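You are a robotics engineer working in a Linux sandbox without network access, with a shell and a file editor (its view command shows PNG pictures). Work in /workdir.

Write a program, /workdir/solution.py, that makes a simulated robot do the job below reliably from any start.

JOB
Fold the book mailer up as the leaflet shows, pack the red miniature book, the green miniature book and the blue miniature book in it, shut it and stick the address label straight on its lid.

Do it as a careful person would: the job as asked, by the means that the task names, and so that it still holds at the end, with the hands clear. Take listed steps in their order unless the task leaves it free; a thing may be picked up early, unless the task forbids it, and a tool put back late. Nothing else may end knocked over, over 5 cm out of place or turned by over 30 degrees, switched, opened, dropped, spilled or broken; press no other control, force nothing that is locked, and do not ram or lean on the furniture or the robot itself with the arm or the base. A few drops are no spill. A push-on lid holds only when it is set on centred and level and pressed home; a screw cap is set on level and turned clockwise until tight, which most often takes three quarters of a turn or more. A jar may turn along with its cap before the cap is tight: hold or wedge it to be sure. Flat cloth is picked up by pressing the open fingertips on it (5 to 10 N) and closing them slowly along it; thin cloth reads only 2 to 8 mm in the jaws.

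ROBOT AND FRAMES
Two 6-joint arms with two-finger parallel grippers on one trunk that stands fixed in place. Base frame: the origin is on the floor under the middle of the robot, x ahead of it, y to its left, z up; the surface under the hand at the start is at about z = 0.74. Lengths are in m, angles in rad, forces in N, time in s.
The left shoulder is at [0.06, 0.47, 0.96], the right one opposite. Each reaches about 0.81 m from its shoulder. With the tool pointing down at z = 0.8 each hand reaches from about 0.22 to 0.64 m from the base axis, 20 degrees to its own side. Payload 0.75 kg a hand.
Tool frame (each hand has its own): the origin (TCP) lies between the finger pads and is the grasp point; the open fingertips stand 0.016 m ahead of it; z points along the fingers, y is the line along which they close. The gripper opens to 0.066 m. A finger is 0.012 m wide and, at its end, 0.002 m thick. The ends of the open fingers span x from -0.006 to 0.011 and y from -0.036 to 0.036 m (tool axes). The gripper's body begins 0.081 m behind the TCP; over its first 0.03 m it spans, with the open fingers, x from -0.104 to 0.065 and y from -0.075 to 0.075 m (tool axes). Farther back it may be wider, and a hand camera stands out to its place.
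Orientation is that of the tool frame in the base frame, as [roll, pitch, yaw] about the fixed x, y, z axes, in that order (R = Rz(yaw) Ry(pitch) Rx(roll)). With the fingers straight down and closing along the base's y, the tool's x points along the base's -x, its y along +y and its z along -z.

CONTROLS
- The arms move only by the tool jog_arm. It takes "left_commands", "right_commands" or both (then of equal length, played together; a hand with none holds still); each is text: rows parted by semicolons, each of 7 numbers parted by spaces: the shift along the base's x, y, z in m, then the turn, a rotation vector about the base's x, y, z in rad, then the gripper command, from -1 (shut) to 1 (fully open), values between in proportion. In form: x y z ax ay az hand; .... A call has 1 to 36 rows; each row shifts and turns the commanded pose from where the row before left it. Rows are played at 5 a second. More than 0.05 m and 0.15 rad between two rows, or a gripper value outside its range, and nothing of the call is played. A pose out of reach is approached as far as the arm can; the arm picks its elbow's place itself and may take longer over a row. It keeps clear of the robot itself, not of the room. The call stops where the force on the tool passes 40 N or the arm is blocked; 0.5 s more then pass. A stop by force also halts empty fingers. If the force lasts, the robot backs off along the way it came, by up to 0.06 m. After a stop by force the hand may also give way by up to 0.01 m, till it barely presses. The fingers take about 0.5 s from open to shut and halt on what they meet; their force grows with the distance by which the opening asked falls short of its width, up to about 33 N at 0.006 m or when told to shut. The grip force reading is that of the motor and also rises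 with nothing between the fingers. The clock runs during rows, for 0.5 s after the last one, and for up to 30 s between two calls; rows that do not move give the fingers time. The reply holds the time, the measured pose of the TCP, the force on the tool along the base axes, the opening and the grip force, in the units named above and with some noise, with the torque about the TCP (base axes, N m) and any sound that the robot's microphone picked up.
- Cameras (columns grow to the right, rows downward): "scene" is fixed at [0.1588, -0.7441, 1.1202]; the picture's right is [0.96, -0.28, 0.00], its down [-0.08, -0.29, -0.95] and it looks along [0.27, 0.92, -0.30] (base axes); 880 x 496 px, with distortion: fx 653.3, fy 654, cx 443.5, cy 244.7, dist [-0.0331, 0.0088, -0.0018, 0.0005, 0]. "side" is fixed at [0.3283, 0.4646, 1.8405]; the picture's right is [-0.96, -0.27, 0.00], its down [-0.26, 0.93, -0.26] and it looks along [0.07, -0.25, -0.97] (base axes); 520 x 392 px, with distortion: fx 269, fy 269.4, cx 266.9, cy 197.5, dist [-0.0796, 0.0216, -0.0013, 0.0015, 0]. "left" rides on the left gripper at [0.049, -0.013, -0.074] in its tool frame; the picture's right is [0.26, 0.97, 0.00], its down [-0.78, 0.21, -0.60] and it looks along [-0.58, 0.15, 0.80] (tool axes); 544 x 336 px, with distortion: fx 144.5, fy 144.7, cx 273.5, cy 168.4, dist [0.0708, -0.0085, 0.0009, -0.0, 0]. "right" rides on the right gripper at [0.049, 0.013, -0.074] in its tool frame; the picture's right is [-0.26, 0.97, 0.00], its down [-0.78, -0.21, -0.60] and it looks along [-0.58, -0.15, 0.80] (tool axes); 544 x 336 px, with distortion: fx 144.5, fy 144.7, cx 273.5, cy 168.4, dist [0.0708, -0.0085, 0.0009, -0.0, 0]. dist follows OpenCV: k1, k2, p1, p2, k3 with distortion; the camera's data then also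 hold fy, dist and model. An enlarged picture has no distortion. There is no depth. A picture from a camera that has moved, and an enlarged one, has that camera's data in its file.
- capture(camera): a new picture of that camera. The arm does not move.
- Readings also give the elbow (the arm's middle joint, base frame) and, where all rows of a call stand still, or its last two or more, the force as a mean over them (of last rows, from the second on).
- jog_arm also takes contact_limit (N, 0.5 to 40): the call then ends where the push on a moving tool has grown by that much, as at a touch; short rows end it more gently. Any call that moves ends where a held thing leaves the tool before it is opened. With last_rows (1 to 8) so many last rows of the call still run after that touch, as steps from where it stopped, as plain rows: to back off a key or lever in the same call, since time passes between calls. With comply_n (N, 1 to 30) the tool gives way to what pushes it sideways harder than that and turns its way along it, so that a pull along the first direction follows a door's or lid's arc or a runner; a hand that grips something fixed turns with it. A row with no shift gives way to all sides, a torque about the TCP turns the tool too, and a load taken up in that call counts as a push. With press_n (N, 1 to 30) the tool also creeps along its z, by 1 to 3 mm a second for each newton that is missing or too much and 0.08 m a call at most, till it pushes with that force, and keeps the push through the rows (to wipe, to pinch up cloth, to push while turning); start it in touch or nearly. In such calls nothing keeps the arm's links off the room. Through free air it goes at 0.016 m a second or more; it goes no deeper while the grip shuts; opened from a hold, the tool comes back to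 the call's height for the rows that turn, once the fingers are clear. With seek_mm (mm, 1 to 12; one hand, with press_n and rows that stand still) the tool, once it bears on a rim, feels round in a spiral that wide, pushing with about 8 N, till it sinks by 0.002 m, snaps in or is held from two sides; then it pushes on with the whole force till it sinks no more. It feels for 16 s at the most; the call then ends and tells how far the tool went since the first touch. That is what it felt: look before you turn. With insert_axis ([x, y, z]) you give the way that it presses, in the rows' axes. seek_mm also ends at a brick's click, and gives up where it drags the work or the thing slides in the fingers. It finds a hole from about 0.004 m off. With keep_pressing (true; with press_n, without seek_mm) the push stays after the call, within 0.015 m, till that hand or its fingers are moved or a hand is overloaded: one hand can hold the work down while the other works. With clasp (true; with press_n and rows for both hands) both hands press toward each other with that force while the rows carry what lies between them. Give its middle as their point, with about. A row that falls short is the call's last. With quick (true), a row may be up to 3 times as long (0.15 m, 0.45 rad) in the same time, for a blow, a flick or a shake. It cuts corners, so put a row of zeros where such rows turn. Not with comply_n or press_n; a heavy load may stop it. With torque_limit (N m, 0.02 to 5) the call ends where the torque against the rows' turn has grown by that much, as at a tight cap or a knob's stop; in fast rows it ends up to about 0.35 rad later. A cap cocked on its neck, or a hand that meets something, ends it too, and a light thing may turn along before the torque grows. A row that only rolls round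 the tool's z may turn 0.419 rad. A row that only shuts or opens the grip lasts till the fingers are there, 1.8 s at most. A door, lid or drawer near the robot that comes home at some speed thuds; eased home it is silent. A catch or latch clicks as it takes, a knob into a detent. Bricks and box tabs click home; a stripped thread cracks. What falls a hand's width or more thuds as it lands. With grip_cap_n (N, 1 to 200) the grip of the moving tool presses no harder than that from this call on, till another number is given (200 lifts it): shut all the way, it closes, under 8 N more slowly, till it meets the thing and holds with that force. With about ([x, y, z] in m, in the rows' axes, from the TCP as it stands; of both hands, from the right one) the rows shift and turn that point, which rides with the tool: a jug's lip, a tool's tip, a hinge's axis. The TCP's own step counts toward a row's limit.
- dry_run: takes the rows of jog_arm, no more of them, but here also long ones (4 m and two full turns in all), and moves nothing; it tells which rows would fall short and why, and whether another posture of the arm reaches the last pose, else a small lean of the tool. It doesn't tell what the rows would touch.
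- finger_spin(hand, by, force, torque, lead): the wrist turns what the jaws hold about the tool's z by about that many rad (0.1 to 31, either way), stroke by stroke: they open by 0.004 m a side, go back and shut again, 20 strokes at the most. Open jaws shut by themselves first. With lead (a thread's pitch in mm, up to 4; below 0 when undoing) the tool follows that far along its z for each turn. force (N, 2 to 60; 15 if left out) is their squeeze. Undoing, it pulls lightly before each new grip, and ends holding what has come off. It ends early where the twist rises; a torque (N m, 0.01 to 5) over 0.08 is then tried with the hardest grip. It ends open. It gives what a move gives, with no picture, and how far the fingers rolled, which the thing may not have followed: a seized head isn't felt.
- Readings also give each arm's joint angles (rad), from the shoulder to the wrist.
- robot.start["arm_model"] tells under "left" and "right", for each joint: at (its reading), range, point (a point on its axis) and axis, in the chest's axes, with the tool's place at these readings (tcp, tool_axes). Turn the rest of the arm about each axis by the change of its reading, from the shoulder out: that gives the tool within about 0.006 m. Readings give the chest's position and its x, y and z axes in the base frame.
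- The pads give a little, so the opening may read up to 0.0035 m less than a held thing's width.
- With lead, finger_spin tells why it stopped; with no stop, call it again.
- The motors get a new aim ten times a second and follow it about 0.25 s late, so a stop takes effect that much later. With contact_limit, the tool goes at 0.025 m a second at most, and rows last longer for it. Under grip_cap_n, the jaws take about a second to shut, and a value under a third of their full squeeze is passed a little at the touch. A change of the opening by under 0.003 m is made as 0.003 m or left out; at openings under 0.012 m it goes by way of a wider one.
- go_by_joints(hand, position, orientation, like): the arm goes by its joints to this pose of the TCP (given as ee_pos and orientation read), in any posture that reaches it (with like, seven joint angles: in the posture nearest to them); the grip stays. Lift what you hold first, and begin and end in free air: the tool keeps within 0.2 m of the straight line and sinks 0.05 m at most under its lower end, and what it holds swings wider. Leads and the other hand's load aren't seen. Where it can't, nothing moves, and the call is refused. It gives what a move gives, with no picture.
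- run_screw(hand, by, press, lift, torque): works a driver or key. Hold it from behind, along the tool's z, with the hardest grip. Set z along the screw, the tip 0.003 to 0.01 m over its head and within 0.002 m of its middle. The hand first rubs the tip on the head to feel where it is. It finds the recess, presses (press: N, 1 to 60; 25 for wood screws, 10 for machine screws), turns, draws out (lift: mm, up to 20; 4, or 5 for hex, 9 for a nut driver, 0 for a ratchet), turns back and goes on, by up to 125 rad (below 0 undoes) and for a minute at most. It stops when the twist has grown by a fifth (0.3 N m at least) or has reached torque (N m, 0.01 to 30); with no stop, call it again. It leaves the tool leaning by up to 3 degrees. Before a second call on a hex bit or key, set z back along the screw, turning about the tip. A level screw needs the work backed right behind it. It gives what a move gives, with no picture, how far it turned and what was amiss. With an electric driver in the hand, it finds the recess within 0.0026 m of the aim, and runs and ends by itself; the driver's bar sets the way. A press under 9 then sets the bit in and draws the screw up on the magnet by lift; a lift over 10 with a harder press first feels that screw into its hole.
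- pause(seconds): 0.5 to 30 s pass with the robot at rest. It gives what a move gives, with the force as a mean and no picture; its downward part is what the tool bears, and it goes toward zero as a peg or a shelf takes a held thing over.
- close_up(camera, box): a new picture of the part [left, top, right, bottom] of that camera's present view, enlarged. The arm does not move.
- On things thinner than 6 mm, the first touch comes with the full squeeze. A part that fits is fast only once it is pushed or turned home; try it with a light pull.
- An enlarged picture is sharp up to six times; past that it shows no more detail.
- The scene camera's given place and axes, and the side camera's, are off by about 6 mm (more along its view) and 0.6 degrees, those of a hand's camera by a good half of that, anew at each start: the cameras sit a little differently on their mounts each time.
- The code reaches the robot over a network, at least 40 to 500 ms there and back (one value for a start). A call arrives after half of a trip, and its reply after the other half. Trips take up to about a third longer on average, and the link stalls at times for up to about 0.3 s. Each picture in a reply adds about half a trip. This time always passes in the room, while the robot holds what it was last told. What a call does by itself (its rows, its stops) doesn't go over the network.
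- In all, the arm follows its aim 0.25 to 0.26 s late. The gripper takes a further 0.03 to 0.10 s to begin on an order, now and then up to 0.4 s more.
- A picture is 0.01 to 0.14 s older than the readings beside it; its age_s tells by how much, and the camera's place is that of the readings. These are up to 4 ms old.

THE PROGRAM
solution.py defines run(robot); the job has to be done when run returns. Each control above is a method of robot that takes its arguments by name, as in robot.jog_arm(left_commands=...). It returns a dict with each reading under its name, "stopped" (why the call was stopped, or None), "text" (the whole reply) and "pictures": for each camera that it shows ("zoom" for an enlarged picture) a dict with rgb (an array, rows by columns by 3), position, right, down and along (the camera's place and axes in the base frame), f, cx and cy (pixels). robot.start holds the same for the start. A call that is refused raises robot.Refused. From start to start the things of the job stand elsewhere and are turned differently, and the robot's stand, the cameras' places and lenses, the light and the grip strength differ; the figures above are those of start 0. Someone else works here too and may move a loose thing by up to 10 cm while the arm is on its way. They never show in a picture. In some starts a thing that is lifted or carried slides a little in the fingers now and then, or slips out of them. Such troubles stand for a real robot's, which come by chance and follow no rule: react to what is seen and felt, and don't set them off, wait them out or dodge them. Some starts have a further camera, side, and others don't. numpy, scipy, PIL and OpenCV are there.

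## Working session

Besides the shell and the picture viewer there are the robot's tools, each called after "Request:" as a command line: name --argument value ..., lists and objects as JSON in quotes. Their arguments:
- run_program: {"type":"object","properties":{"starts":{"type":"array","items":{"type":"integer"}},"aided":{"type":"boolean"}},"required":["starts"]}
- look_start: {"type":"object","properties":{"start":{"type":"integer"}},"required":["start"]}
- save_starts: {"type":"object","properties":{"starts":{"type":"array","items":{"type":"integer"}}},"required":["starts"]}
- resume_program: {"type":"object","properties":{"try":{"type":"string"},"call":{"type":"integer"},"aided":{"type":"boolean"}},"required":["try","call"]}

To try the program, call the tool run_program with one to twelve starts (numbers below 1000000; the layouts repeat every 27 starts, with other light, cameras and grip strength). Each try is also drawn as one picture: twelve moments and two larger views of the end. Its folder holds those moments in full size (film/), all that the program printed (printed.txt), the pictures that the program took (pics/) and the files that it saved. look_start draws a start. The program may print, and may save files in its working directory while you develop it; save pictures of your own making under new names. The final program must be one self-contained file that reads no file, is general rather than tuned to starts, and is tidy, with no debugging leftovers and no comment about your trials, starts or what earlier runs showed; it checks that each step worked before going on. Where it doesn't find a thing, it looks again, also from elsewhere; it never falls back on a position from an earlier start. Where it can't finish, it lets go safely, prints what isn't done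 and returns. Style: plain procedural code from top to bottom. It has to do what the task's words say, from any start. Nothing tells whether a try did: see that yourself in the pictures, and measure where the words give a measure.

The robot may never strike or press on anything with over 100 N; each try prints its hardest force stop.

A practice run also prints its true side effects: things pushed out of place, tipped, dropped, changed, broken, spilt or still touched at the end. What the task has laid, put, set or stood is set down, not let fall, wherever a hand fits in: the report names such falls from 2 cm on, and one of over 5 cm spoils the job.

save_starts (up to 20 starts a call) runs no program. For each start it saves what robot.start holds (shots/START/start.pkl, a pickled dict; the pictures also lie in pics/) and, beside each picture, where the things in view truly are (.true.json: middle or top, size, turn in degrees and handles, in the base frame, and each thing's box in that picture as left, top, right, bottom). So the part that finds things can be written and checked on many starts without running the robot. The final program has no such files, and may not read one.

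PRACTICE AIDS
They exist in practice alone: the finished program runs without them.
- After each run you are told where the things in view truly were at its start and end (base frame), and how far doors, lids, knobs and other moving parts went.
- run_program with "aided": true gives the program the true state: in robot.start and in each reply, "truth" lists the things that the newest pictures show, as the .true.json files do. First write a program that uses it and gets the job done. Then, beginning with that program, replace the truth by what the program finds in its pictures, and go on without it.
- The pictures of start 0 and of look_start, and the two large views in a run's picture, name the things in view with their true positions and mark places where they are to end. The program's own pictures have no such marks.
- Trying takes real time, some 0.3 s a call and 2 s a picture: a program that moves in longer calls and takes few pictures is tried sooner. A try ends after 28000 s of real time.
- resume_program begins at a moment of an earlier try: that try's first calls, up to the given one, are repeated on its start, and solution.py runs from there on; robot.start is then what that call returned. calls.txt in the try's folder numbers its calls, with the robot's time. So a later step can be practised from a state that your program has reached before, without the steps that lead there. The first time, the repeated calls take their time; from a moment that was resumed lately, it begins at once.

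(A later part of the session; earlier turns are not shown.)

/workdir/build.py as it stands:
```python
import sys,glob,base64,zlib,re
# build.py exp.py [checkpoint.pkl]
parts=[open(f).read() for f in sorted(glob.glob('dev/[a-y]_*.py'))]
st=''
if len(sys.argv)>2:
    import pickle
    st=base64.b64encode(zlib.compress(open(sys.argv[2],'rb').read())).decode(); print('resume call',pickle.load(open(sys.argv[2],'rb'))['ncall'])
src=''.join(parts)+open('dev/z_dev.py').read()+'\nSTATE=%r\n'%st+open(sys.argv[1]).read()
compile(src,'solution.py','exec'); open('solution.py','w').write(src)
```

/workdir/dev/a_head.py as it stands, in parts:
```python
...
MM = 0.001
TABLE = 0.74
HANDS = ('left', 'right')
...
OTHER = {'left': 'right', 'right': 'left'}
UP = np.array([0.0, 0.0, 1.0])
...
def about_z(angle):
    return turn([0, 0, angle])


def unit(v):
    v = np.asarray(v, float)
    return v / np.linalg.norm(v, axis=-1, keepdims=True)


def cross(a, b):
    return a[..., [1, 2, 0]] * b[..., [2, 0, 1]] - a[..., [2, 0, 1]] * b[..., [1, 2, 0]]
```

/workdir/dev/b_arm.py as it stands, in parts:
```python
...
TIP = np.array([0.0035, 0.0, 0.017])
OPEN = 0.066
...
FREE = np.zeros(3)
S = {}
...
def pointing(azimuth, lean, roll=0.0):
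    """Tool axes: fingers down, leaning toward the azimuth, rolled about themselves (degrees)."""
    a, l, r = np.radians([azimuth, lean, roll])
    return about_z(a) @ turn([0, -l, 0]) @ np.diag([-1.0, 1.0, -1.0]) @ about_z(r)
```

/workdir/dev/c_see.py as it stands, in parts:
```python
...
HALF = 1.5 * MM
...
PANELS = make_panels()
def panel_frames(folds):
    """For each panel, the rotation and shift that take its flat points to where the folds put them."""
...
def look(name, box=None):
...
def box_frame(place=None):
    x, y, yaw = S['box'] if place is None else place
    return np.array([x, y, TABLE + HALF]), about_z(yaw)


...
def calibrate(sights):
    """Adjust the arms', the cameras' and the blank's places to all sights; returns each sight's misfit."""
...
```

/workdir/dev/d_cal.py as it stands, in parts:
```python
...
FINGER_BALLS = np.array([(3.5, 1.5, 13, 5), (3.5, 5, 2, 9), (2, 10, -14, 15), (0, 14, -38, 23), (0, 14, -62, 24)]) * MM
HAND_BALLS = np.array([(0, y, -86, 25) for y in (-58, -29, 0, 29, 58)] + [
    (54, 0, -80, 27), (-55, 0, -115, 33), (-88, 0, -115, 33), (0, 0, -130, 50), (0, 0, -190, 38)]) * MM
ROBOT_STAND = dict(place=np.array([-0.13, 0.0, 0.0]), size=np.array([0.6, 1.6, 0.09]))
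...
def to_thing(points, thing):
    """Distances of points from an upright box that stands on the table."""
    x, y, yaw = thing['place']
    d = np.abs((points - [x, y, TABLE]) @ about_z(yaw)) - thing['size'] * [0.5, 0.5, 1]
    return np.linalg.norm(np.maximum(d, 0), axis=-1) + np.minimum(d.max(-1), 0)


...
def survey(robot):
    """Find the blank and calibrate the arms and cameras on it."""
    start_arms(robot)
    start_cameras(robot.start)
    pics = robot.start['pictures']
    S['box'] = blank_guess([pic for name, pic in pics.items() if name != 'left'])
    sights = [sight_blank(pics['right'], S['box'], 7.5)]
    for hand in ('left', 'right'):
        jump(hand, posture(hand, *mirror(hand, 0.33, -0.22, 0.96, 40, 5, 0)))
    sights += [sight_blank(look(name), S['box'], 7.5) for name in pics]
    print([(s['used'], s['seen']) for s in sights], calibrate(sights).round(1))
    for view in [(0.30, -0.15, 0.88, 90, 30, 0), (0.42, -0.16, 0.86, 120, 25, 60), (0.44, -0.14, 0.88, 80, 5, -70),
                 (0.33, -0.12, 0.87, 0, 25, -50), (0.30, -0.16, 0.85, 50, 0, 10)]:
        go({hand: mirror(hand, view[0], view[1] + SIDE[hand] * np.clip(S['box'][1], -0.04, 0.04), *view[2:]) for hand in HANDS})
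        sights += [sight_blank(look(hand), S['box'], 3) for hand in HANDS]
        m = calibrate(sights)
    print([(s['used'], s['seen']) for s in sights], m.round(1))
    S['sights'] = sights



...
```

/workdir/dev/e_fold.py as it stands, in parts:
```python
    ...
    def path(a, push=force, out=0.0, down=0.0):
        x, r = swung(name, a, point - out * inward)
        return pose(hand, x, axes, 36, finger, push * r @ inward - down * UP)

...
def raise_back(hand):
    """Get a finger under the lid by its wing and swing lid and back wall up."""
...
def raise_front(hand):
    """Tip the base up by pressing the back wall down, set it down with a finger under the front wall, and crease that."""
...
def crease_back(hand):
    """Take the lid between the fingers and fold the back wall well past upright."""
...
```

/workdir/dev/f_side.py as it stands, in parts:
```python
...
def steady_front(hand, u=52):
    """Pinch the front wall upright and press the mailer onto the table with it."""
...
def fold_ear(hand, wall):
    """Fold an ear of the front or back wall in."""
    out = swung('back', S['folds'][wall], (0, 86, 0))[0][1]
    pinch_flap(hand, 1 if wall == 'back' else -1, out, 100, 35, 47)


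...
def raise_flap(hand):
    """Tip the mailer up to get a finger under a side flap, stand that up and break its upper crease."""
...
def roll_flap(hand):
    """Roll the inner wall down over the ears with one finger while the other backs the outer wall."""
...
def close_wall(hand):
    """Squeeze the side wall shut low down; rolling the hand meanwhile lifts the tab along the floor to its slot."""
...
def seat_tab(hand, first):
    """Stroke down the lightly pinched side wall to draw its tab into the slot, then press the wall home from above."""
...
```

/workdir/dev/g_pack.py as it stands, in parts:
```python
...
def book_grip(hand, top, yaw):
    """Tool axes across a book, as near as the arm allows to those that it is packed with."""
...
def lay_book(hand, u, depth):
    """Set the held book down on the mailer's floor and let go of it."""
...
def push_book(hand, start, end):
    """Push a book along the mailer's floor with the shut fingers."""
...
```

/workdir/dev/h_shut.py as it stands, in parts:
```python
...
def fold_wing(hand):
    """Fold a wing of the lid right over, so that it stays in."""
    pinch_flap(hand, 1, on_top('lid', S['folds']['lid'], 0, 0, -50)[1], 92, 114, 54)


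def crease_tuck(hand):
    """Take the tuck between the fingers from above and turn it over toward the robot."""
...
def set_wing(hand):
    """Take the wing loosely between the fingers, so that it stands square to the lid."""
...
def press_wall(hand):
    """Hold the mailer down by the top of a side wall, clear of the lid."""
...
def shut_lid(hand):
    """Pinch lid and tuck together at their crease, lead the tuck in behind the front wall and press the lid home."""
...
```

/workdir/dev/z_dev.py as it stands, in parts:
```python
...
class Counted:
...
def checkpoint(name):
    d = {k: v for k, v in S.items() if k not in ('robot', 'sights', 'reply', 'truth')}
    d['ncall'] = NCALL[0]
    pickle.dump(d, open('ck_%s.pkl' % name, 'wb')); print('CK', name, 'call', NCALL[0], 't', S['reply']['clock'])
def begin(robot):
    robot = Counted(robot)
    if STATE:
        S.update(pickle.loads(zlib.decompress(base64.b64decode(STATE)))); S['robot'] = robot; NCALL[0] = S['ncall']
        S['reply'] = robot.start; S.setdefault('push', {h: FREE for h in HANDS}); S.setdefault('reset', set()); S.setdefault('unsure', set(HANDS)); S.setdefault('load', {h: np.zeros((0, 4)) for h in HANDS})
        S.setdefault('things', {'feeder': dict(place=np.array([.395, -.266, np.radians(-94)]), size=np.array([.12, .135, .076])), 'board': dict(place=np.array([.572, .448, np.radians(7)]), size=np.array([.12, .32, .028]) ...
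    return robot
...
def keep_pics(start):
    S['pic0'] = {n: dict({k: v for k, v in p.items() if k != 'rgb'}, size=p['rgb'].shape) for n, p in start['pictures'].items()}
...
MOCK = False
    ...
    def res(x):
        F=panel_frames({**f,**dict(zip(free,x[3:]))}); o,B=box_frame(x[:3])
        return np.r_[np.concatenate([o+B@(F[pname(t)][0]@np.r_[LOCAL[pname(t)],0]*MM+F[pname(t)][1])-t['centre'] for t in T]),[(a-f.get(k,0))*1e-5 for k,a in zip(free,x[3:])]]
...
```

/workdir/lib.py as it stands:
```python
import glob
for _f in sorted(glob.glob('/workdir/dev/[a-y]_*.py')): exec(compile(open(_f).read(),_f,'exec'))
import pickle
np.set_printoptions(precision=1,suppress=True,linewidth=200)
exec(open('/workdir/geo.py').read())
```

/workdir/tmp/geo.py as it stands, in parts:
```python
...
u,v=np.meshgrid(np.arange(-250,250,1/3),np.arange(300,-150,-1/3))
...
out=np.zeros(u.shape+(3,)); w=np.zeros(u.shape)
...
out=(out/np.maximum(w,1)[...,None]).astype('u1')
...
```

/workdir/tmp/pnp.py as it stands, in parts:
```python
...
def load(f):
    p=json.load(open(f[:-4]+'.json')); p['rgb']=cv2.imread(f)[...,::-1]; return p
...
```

View /workdir/tmp/a.png

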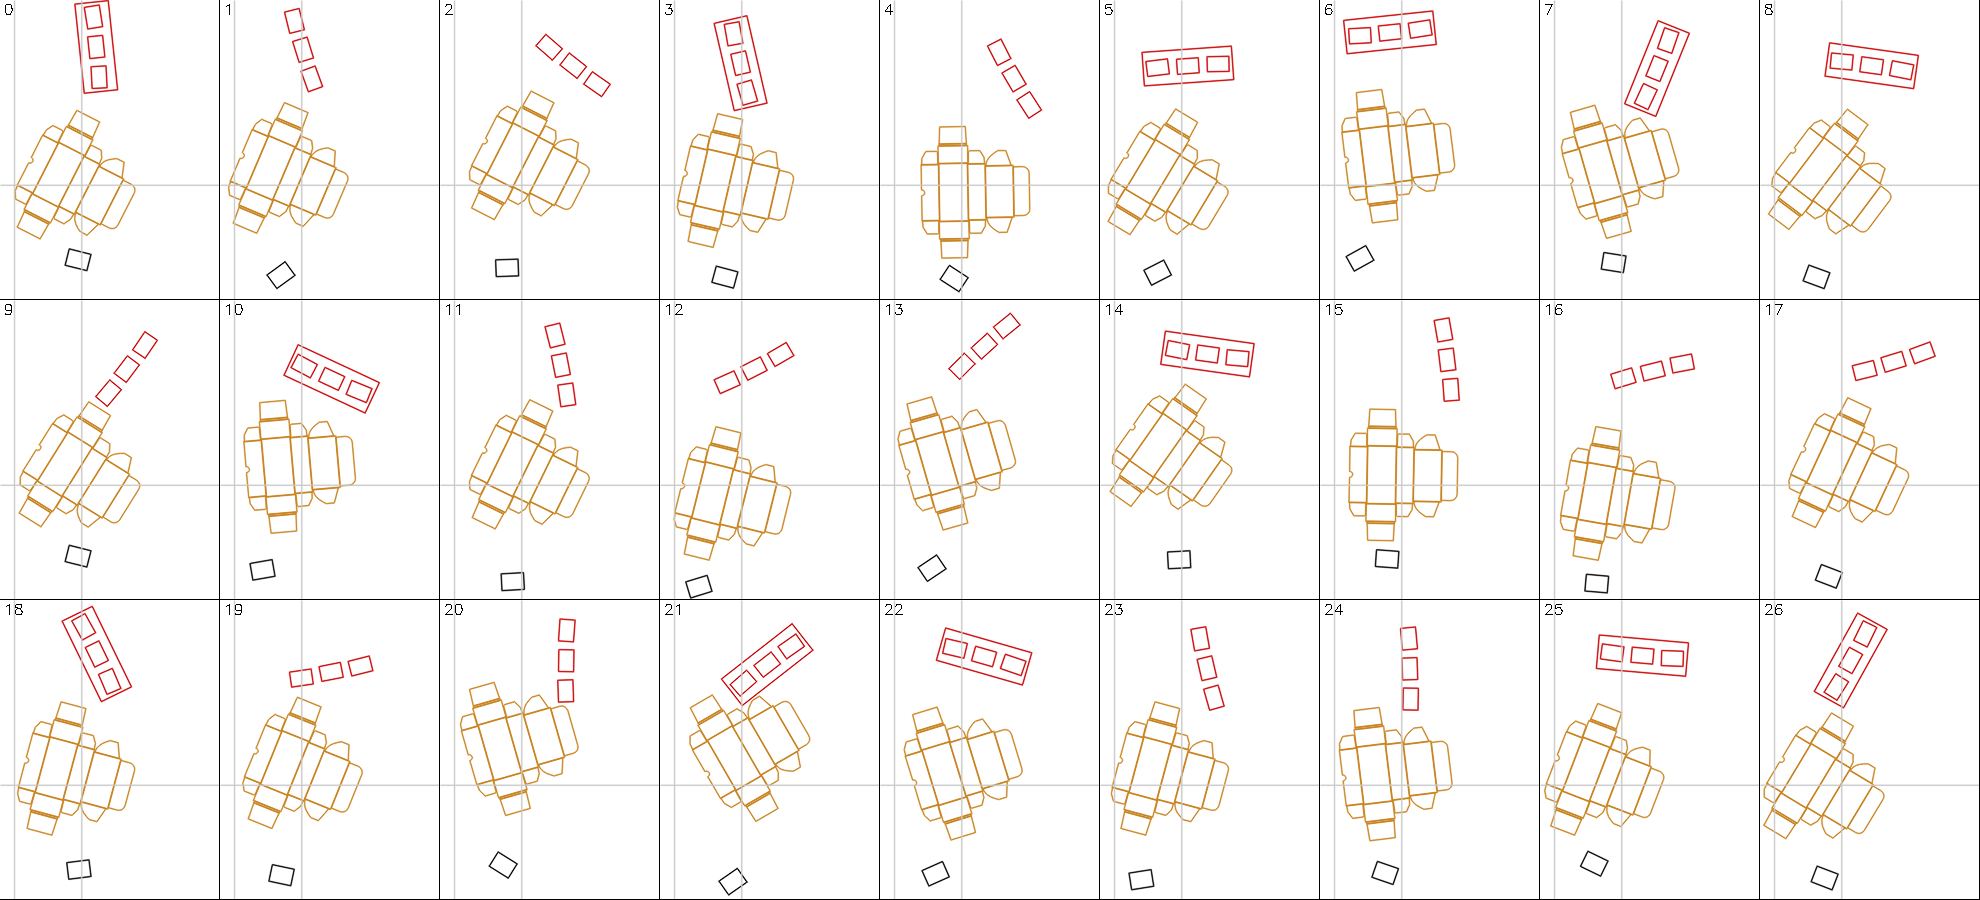

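```bash
cd /workdir && cat > tmp/rec.py <<'E'
# record stage poses in box coordinates
exec(open('/workdir/lib.py').read()); exec(open('dev/z_dev.py').read()); MOCK=True
S.update(pickle.load(open('runs/008_start15/ck_cal.pkl','rb')))
for h in HANDS: S['cal'][h]=np.zeros(18)
S.update(push={h:FREE for h in HANDS},reset=set(),unsure=set(),load={h:np.zeros((0,4)) for h in HANDS},things={},folds={})
class Any(dict):
    def __missing__(s,k): return np.zeros(3) if 'wrist' in k else 0.004
S['reply']=Any()
REC=[]; LAST={}
def note(h,t):
    o,B=box_frame(); REC.append((h,B.T@(t[0]-o),B.T@t[1],t[2] if len(t)>2 else S['grip'][h])); LAST[h]=t
    if len(t)>2: S['grip'][h]=t[2]
def move(h,*poses,**k):
    for t in poses: note(h,t)
def go(T,exact=False):
    for h,t in T.items(): note(h,t)
def withdraw(h,by,speed=0): p,R=LAST[h][:2]; note(h,(p-by*MM*R[:,2],R,S['grip'][h]))
def let_go(h,gap=36,by=60): S['grip'][h]=gap*MM; withdraw(h,by)
def unload(*hs,rise=18):
    for h in hs:
        if h in LAST: p,R=LAST[h][:2]; note(h,(p+rise*MM*UP,R,S['grip'][h]))
def follow(h,path,a,b,*x,**k): move(h,*[path(t) for t in np.linspace(a,b+8,6)]); return True
settle=limit_grip=lagq=lambda *a,**k:None
_print=print; print=lambda *a,**k:None
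felt=lambda h:FREE
OUT={}
def stage(name,fn,folds):
    S['box']=np.array([.38,.04,-np.pi/2]); S['folds']=dict(folds); REC.clear(); LAST.clear(); fn(); OUT[name]=(list(REC),dict(folds))
W=dict(back=80,front=83)
for h in HANDS:
    o=OTHER[h]; done={o+' outer':90,o+' top':90,o+' inner':90,o+' back ear':90,o+' front ear':90} if h=='right' else {}
    stage('back '+h,lambda:raise_back(h),{})
    stage('front '+h,lambda:raise_front(h),dict(back=34))
    stage('crease '+h,lambda:crease_back(h),dict(back=34,front=83))
    stage('ears '+h,lambda:(steady_front(o),fold_ear(h,'back'),fold_ear(h,'front')),{**W,**done})
    stage('raise '+h,lambda:(steady_front(o),raise_flap(h)),{**W,**done})
    stage('roll '+h,lambda:(steady_front(o),roll_flap(h),close_wall(h),seat_tab(h,h=='left')),{**W,**done,h+' outer':50,h+' top':40})
    B_={**dict(back=90,front=90),**{s+' '+n:90 for s in HANDS for n in ('outer','top','inner','back ear','front ear')}}
    stage('wing '+h,lambda:(steady_front(o,-20),fold_wing(h),let_go(o),set_wing(h)),B_)
    stage('tuck '+h,lambda:(press_wall(o),crease_tuck(h)),B_)
    stage('shut '+h,lambda:(press_wall(o),shut_lid(h)),B_)
stage('pack',lambda:[(lay_book('left',u,10),push_book('left',u,u*2)) for u in (-28,28)],B_)
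pickle.dump(OUT,open('tmp/stages.pkl','wb')); _print({k:len(v[0]) for k,v in OUT.items()})
for h in HANDS: _print(h,(S['model'][h]['point']*1000).round(1).tolist(),S['model'][h]['axis'].round(2).tolist(),np.degrees(S['model'][h]['at']).round(1),S['model'][h]['tcp'],S['model'][h]['tool'].round(2).tolist())
E
python3 tmp/rec.py
```

```text
Traceback (most recent call last):
  File "/workdir/tmp/rec.py", line 39, in <module>
    stage('wing '+h,lambda:(steady_front(o,-20),fold_wing(h),let_go(o),set_wing(h)),B_)
    ~~~~~^^^^^^^^^^^^^^^^^^^^^^^^^^^^^^^^^^^^^^^^^^^^^^^^^^^^^^^^^^^^^^^^^^^^^^^^^^^^^^
  File "/workdir/tmp/rec.py", line 28, in stage
    S['box']=np.array([.38,.04,-np.pi/2]); S['folds']=dict(folds); REC.clear(); LAST.clear(); fn(); OUT[name]=(list(REC),dict(folds))
                                                                                              ~~^^
  File "/workdir/tmp/rec.py", line 39, in <lambda>
    stage('wing '+h,lambda:(steady_front(o,-20),fold_wing(h),let_go(o),set_wing(h)),B_)
                                                ~~~~~~~~~^^^
  File "/workdir/dev/h_shut.py", line 13, in fold_wing
    pinch_flap(hand, 1, on_top('lid', S['folds']['lid'], 0, 0, -50)[1], 92, 114, 54)
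                                      ~~~~~~~~~~^^^^^^^
KeyError: 'lid'
```

```bash
cd /workdir && sed -i "s/dict(back=90,front=90)/dict(back=90,front=90,lid=3,tuck=0)/" tmp/rec.py && python3 tmp/rec.py
```

```text
{'back left': 44, 'front left': 39, 'crease left': 26, 'ears left': 53, 'raise left': 33, 'roll left': 61, 'wing left': 43, 'tuck left': 26, 'shut left': 31, 'back right': 44, 'front right': 39, 'crease right': 26, 'ears right': 53, 'raise right': 33, 'roll right': 46, 'wing right': 43, 'tuck right': 26, 'shut right': 31, 'pack': 38}
left [[60.0, 470.0, 912.0], [60.0, 470.0, 960.0], [108.4, 452.9, 1261.5], [296.8, 386.3, 1270.1], [391.0, 353.1, 1274.3], [389.5, 353.7, 1169.6]] [[0.0, 0.0, -1.0], [0.33, 0.94, 0.0], [0.33, 0.94, 0.0], [-0.94, 0.33, -0.04], [0.33, 0.94, 0.0], [0.01, -0.01, 1.0]] [19.5 -1.6 89.1 -0.  93.4 19.4] [0.4 0.4 1.1] [[-1.0, 0.0, -0.01], [0.0, 1.0, 0.01], [0.01, 0.01, -1.0]]
right [[60.0, -470.0, 911.9], [60.0, -470.0, 960.0], [196.7, -253.9, 1127.8], [301.8, -87.8, 1164.7], [354.4, -4.8, 1183.2], [353.3, -6.3, 1078.5]] [[0.0, 0.0, 1.0], [-0.85, 0.53, 0.0], [-0.85, 0.53, 0.0], [0.53, 0.83, 0.18], [-0.85, 0.53, 0.0], [-0.01, -0.02, -1.0]] [ 57.7  45.5  33.8   0.  101.7  57.4] [ 0.4 -0.   1. ] [[-1.0, -0.0, -0.01], [-0.0, 1.0, -0.02], [0.01, -0.02, -1.0]]
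```

```bash
cd /workdir && cat > tmp/feas.py <<'E'
exec(open('/workdir/lib.py').read()); import json,sys
S.update(pickle.load(open('runs/008_start15/ck_cal.pkl','rb')))
OUT=pickle.load(open('tmp/stages.pkl','rb'))
def ease(hand,p,R):
    sh=S['model'][hand]['point'][1]; z=R[...,2]; w=p-.2*z-sh; D=np.linalg.norm(w,axis=-1); L1,L2=.306,.3
    rad=unit(w*[1,1,0]); el=np.arcsin(w[...,2]/D)+np.arccos(np.clip((L1**2+D**2-L2**2)/(2*L1*D),-1,1))
    E=L1*(np.cos(el)[...,None]*rad+np.sin(el)[...,None]*UP); f=unit(w-E)
    bend=np.degrees(np.arccos((f*z).sum(-1))); n=unit(cross(f,z)); tw=np.degrees(np.arccos(np.clip((n*R[...,1]).sum(-1),-1,1)))
    return dict(far=.59-D,shoulder=(68-(78.7-np.degrees(el)))*.004,wrist=(bend-12)*.002,twist=(172-tw)*.002)
def things(n):
    T={}
    for f in glob.glob('shots/%d/pics/*.true.json'%n):
        for t in json.load(open(f))['things']:
            if 'centre' in t: T[(t['name'],tuple(t['centre']))]=t
    T=list(T.values()); L=[t for t in T if t['name']=='address label'][0]; K=sorted([t for t in T if t['name']=='miniature book'],key=lambda t:tuple(t['centre']))
    yaw=np.radians(L['yaw']); c=np.array(L['centre']); out={'feeder':dict(place=np.r_[(c+about_z(yaw)@[0,.043,0])[:2],yaw],size=np.array([.12,.118,.075])),'label':dict(place=np.r_[c[:2],yaw],size=np.array([.06,.08,.076]))}
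    C=np.array([t['centre'][:2] for t in K]); d=np.linalg.svd(C-C.mean(0))[2][0]
    out['board']=dict(place=np.r_[C.mean(0),np.arctan2(d[1],d[0])+np.pi/2],size=np.array([.12,.32,.012]))
    for i,t in enumerate(K): out['book%d'%i]=dict(place=np.r_[t['centre'][:2],np.radians(t['yaw'])],size=np.array([.054,.078,.028]))
    m=[t for t in T if t['name']=='book mailer'][0]
    return out,np.r_[m['centre'][:2],np.radians(m['yaw'])]
PL=np.stack(np.meshgrid(np.arange(.30,.481,.01),np.arange(-.1,.221,.01),np.radians(np.arange(-125,-54,5)),indexing='ij'),-1).reshape(-1,3)
Bs=Rotation.from_euler('z',PL[:,2:]).as_matrix(); Os=np.c_[PL[:,:2],np.full(len(PL),TABLE+HALF)]
def stage_points(name):
    rec,folds=OUT[name]; P=[]
    for h,p,R,gap in rec:
        f=FINGER_BALLS+[0,gap/2,0,0]; L=np.r_[f,f*[1,-1,1,1],HAND_BALLS]; P.append(np.c_[p+L[:,:3]@R.T,L[:,3]])
    P=np.concatenate(P); P=P[P[:,2]-P[:,3]<.11]; P=P[np.unique((P/.012).round(),axis=0,return_index=True)[1]]
    C=np.concatenate([np.c_[PANELS[k]['outline'],0*PANELS[k]['outline'][:,0]]@R.T+t for k,(R,t) in panel_frames(folds).items()]+[np.c_[np.outer(np.linspace(0,1,8),a)+np.outer(np.linspace(1,0,8),b),np.zeros(8)]@R.T+t for k,(R,t) in panel_frames(folds).items() for a,b in zip(PANELS[k]['outline'],np.roll(PANELS[k]['outline'],-1,0))])
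    C=C[np.unique((C/.012).round(),axis=0,return_index=True)[1]]
    return P,C
def free(name):
    rec,folds=OUT[name]; m={}
    for h,p,R,gap in rec:
        for k,v in ease(h,Os+Bs@p,Bs@R).items(): m[h[0]+' '+k]=np.minimum(m.get(h[0]+' '+k,9),v)
    P,C=stage_points(name); W=np.einsum('nij,kj->nki',Bs,P[:,:3])+Os[:,None]
    m['stand']=(to_thing(W,ROBOT_STAND)-P[:,3]).min(1)-.012
    return m
def obst(name,T,sel):
    P,C=stage_points(name); W=np.einsum('nij,kj->nki',Bs[sel],P[:,:3])+Os[sel,None]; V=np.einsum('nij,kj->nki',Bs[sel],C)+Os[sel,None]; m={}
    for k,t in T.items(): m['h-'+k]=(to_thing(W,t)-P[:,3]).min(1); m['c-'+k]=to_thing(V,t).min(1)
    return m
def show(x): return '%3.0f %3.0f %4.0f'%(x[0]*1000,x[1]*1000,np.degrees(x[2]))
if __name__=='__main__':
  TH=[things(n)[0] for n in range(27)]
  for name in OUT:
    m=free(name); tot=np.min(list(m.values()),0); i=tot.argmax(); ok=tot>0
    print('%-13s best %.0f at %s'%(name,tot[i]*1000,show(PL[i])),sorted(m,key=lambda k:m[k][i])[:3],'ok x %.2f..%.2f y %.2f..%.2f yaw %.0f..%.0f'%(*np.c_[PL[ok].min(0),PL[ok].max(0)].ravel()*[1,1,1,1,57.3,57.3],) if ok.any() else '')
    sel=tot>min(-.01,tot[i]-.02); res=[]
    for T in TH:
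        o=obst(name,T,sel); t=np.minimum(tot[sel],np.min(list(o.values()),0)); res.append(t.max()*1000)
    print('      ',' '.join('%3.0f'%r for r in res))
E
python3 tmp/feas.py
```

```text
back left     best 38 at 340  30  -90 ['r wrist', 'stand', 'r far'] ok x 0.30..0.41 y -0.10..0.15 yaw -115..-65
        35  31  37  31  37  36  24  18  38  22  25  25  36  32  35  19  38  38  38  38  25  37  37  22  18  36  35
front left    best 49 at 460 -40 -100 ['l far', 'l wrist', 'r wrist'] ok x 0.36..0.48 y -0.10..0.18 yaw -125..-75
        26  29  34  41  42  29  25  16  43  12  34  37  44  24  26  26  45  40  29  41  30  29  30  35  29  34  42
crease left   best 44 at 440  30  -90 ['l shoulder', 'l wrist', 'l twist'] ok x 0.30..0.48 y -0.10..0.22 yaw -115..-65
        29  39  40  31  36  42  42  24  42  24  37  31  44  42  27  26  40  42  30  41  31  30  42  32  29  42  33
ears left     best 55 at 460  20  -90 ['l shoulder', 'r wrist', 'l twist'] ok x 0.32..0.48 y -0.10..0.22 yaw -125..-65
        31  50  51  39  47  53  54  19  55  20  46  34  49  54  50  29  51  55  33  51  33  40  54  43  30  54  48
raise left    best 60 at 480  60  -95 ['r far', 'r wrist', 'l wrist'] ok x 0.30..0.48 y -0.10..0.22 yaw -125..-60
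        36  36  58  38  57  46  60  34  56  39  48  50  55  47  46  53  49  47  43  43  50  37  55  44  31  58  50
roll left     best 54 at 440 -10  -85 ['r wrist', 'l far', 'l twist'] ok x 0.30..0.48 y -0.10..0.21 yaw -120..-55
        40  42  43  51  50  42  48  42  53  39  46  50  54  42  39  40  53  49  42  50  46  44  42  53  48  46  51
wing left     best 62 at 460 -40  -85 ['r wrist', 'l wrist', 'l far'] ok x 0.30..0.48 y -0.10..0.16 yaw -120..-55
        59  59  59  62  62  59  62  59  62  59  62  62  62  59  59  59  62  62  61  62  62  61  59  62  62  62  62
tuck left     best 58 at 430 120  -85 ['l wrist', 'l far', 'stand'] ok x 0.30..0.48 y -0.09..0.22 yaw -115..-55
        58  58  58  58  58  58  58  54  58  58  58  58  58  58  58  58  58  58  58  58  58  58  58  52  52  58  58
shut left     best 66 at 390  40  -65 ['l far', 'l wrist', 'r far'] ok x 0.30..0.48 y -0.09..0.22 yaw -125..-55
        62  66  65  66  66  66  66  65  66  60  66  66  66  66  58  60  66  66  65  66  66  66  66  66  66  66  66
back right    best 38 at 340 -30  -90 ['l wrist', 'stand', 'l far'] ok x 0.30..0.42 y -0.10..0.17 yaw -115..-65
        14  19  22  31  34  19  14  15  31   8  22  34  31  16   8  16  36  29  16  27  22  27  19  28  27  20  31
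front right   best 49 at 460  40  -80 ['r far', 'r wrist', 'l wrist'] ok x 0.36..0.48 y -0.10..0.17 yaw -105..-55
        37  47  44  40  49  49  49  27  49  31  49  49  47  49  36  36  47  49  39  49  48  34  49  39  28  49  42
crease right  best 44 at 440 -30  -90 ['r shoulder', 'r wrist', 'r twist'] ok x 0.30..0.48 y -0.10..0.22 yaw -115..-65
        27  29  29  30  38  31  29  28  40  26  34  34  44  29  27  27  40  36  29  34  34  28  34  40  29  35  36
ears right    best 55 at 460 -20  -90 ['r shoulder', 'l wrist', 'r twist'] ok x 0.32..0.48 y -0.10..0.22 yaw -115..-60
        34  35  37  41  44  35  28  36  41  32  37  43  43  33  33  33  44  43  37  41  39  39  37  41  41  36  43
raise right   best 60 at 480 -60  -85 ['l far', 'l wrist', 'r wrist'] ok x 0.30..0.48 y -0.10..0.22 yaw -125..-55
        31  37  33  40  39  40  57  28  43  30  51  40  57  40  30  28  44  38  35  38  31  36  40  57  33  40  42
roll right    best 58 at 460 -10 -100 ['r far', 'r wrist', 'r twist'] ok x 0.30..0.48 y -0.10..0.15 yaw -125..-60
        52  52  54  58  58  52  52  52  58  51  53  58  58  49  51  51  58  58  55  58  53  57  53  58  57  53  58
wing right    best 62 at 460  40  -95 ['l wrist', 'r wrist', 'r far'] ok x 0.30..0.48 y -0.10..0.22 yaw -125..-60
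        59  62  60  62  62  62  62  60  62  55  62  62  62  62  55  56  62  62  60  62  62  62  62  62  62  62  62
tuck right    best 54 at 430 -100 -100 ['r far', 'stand', 'l far'] ok x 0.30..0.48 y -0.10..0.09 yaw -125..-65
        40  44  46  53  54  44  43  42  54  36  51  51  54  44  40  38  54  53  46  52  50  46  49  54  51  50  54
shut right    best 66 at 390 -40 -115 ['r far', 'r wrist', 'l far'] ok x 0.30..0.48 y -0.10..0.09 yaw -125..-65
        61  61  63  66  66  62  50  58  66  58  62  66  66  53  58  53  66  66  64  66  62  66  62  66  66  62  66
pack          best 73 at 410 130  -55 ['l wrist', 'l far', 'stand'] ok x 0.34..0.48 y -0.09..0.22 yaw -125..-55
        73  70  73  64  73  73  73  67  73  73  73  73  70  73  73  73  70  73  73  73  73  66  73  73  62  73  64
```

```bash
cd /workdir
mkdir -p old && mv dev/base0.py dev/model.py old/ && cp -r dev old/dev_076
cat > exp/e33.py <<'E'
def run(robot):
    robot=begin(robot); t0=time.process_time()
    survey(robot); keep_pics(robot.start); print('cpu',time.process_time()-t0)
    D=[]
    def shot(h):
        pic=look(h); D.append((pic,[t for t in S['truth'] if 'mailer' not in t['name']]))
    m=[t for t in robot.start['truth']+S['truth'] if t['name']=='book mailer'][0]
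    print('box',S['box']*[1000,1000,57.296],m['centre'],m['yaw'])
    checkpoint('cal')
    go({'right':(np.array([.32,-.30,1.0]),pointing(0,5,0),OPEN)}); shot('right')
    for x,lean in ((.35,8),(.50,15)):
        go({'left':(np.array([x,.44,.98]),pointing(0,lean,0),OPEN)}); shot('left')
    T={tuple(t['centre']):t for _,L in D for t in L+robot.start['truth'] if t['name'] in('miniature book','address label')}
    for c,t in T.items():
        if t['name']=='address label':
            go({'right':(np.array(c)+[0,0,.07],pointing(0,0,0),OPEN)}); shot('right')
        else:
            top=np.array(c)+[0,0,.008]; R=book_grip('left',top,np.radians(t['yaw']))
            go({'left':(top+.06*UP-R@TIP,R,OPEN)}); shot('left')
    pickle.dump(dict(D=D,cal=S['cal'],mount=S['mount'],model=S['model'],sights=S['sights'],box=S['box']),open('things.pkl','wb'))
E
python3 - <<'E'
import re
s=open('/workdir/dev/d_cal.py').read()
s=s.replace("""    print([(s['used'], s['seen']) for s in sights], calibrate(sights).round(1))
""","""    calibrate(sights)
""").replace("print([(s['used'], s['seen']) for s in sights], m.round(1))","print([s['used'] for s in sights], m.round(1))")
open('/workdir/dev/d_cal.py','w').write(s)
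E
python3 build.py exp/e33.py
```

```text
(no output)
```

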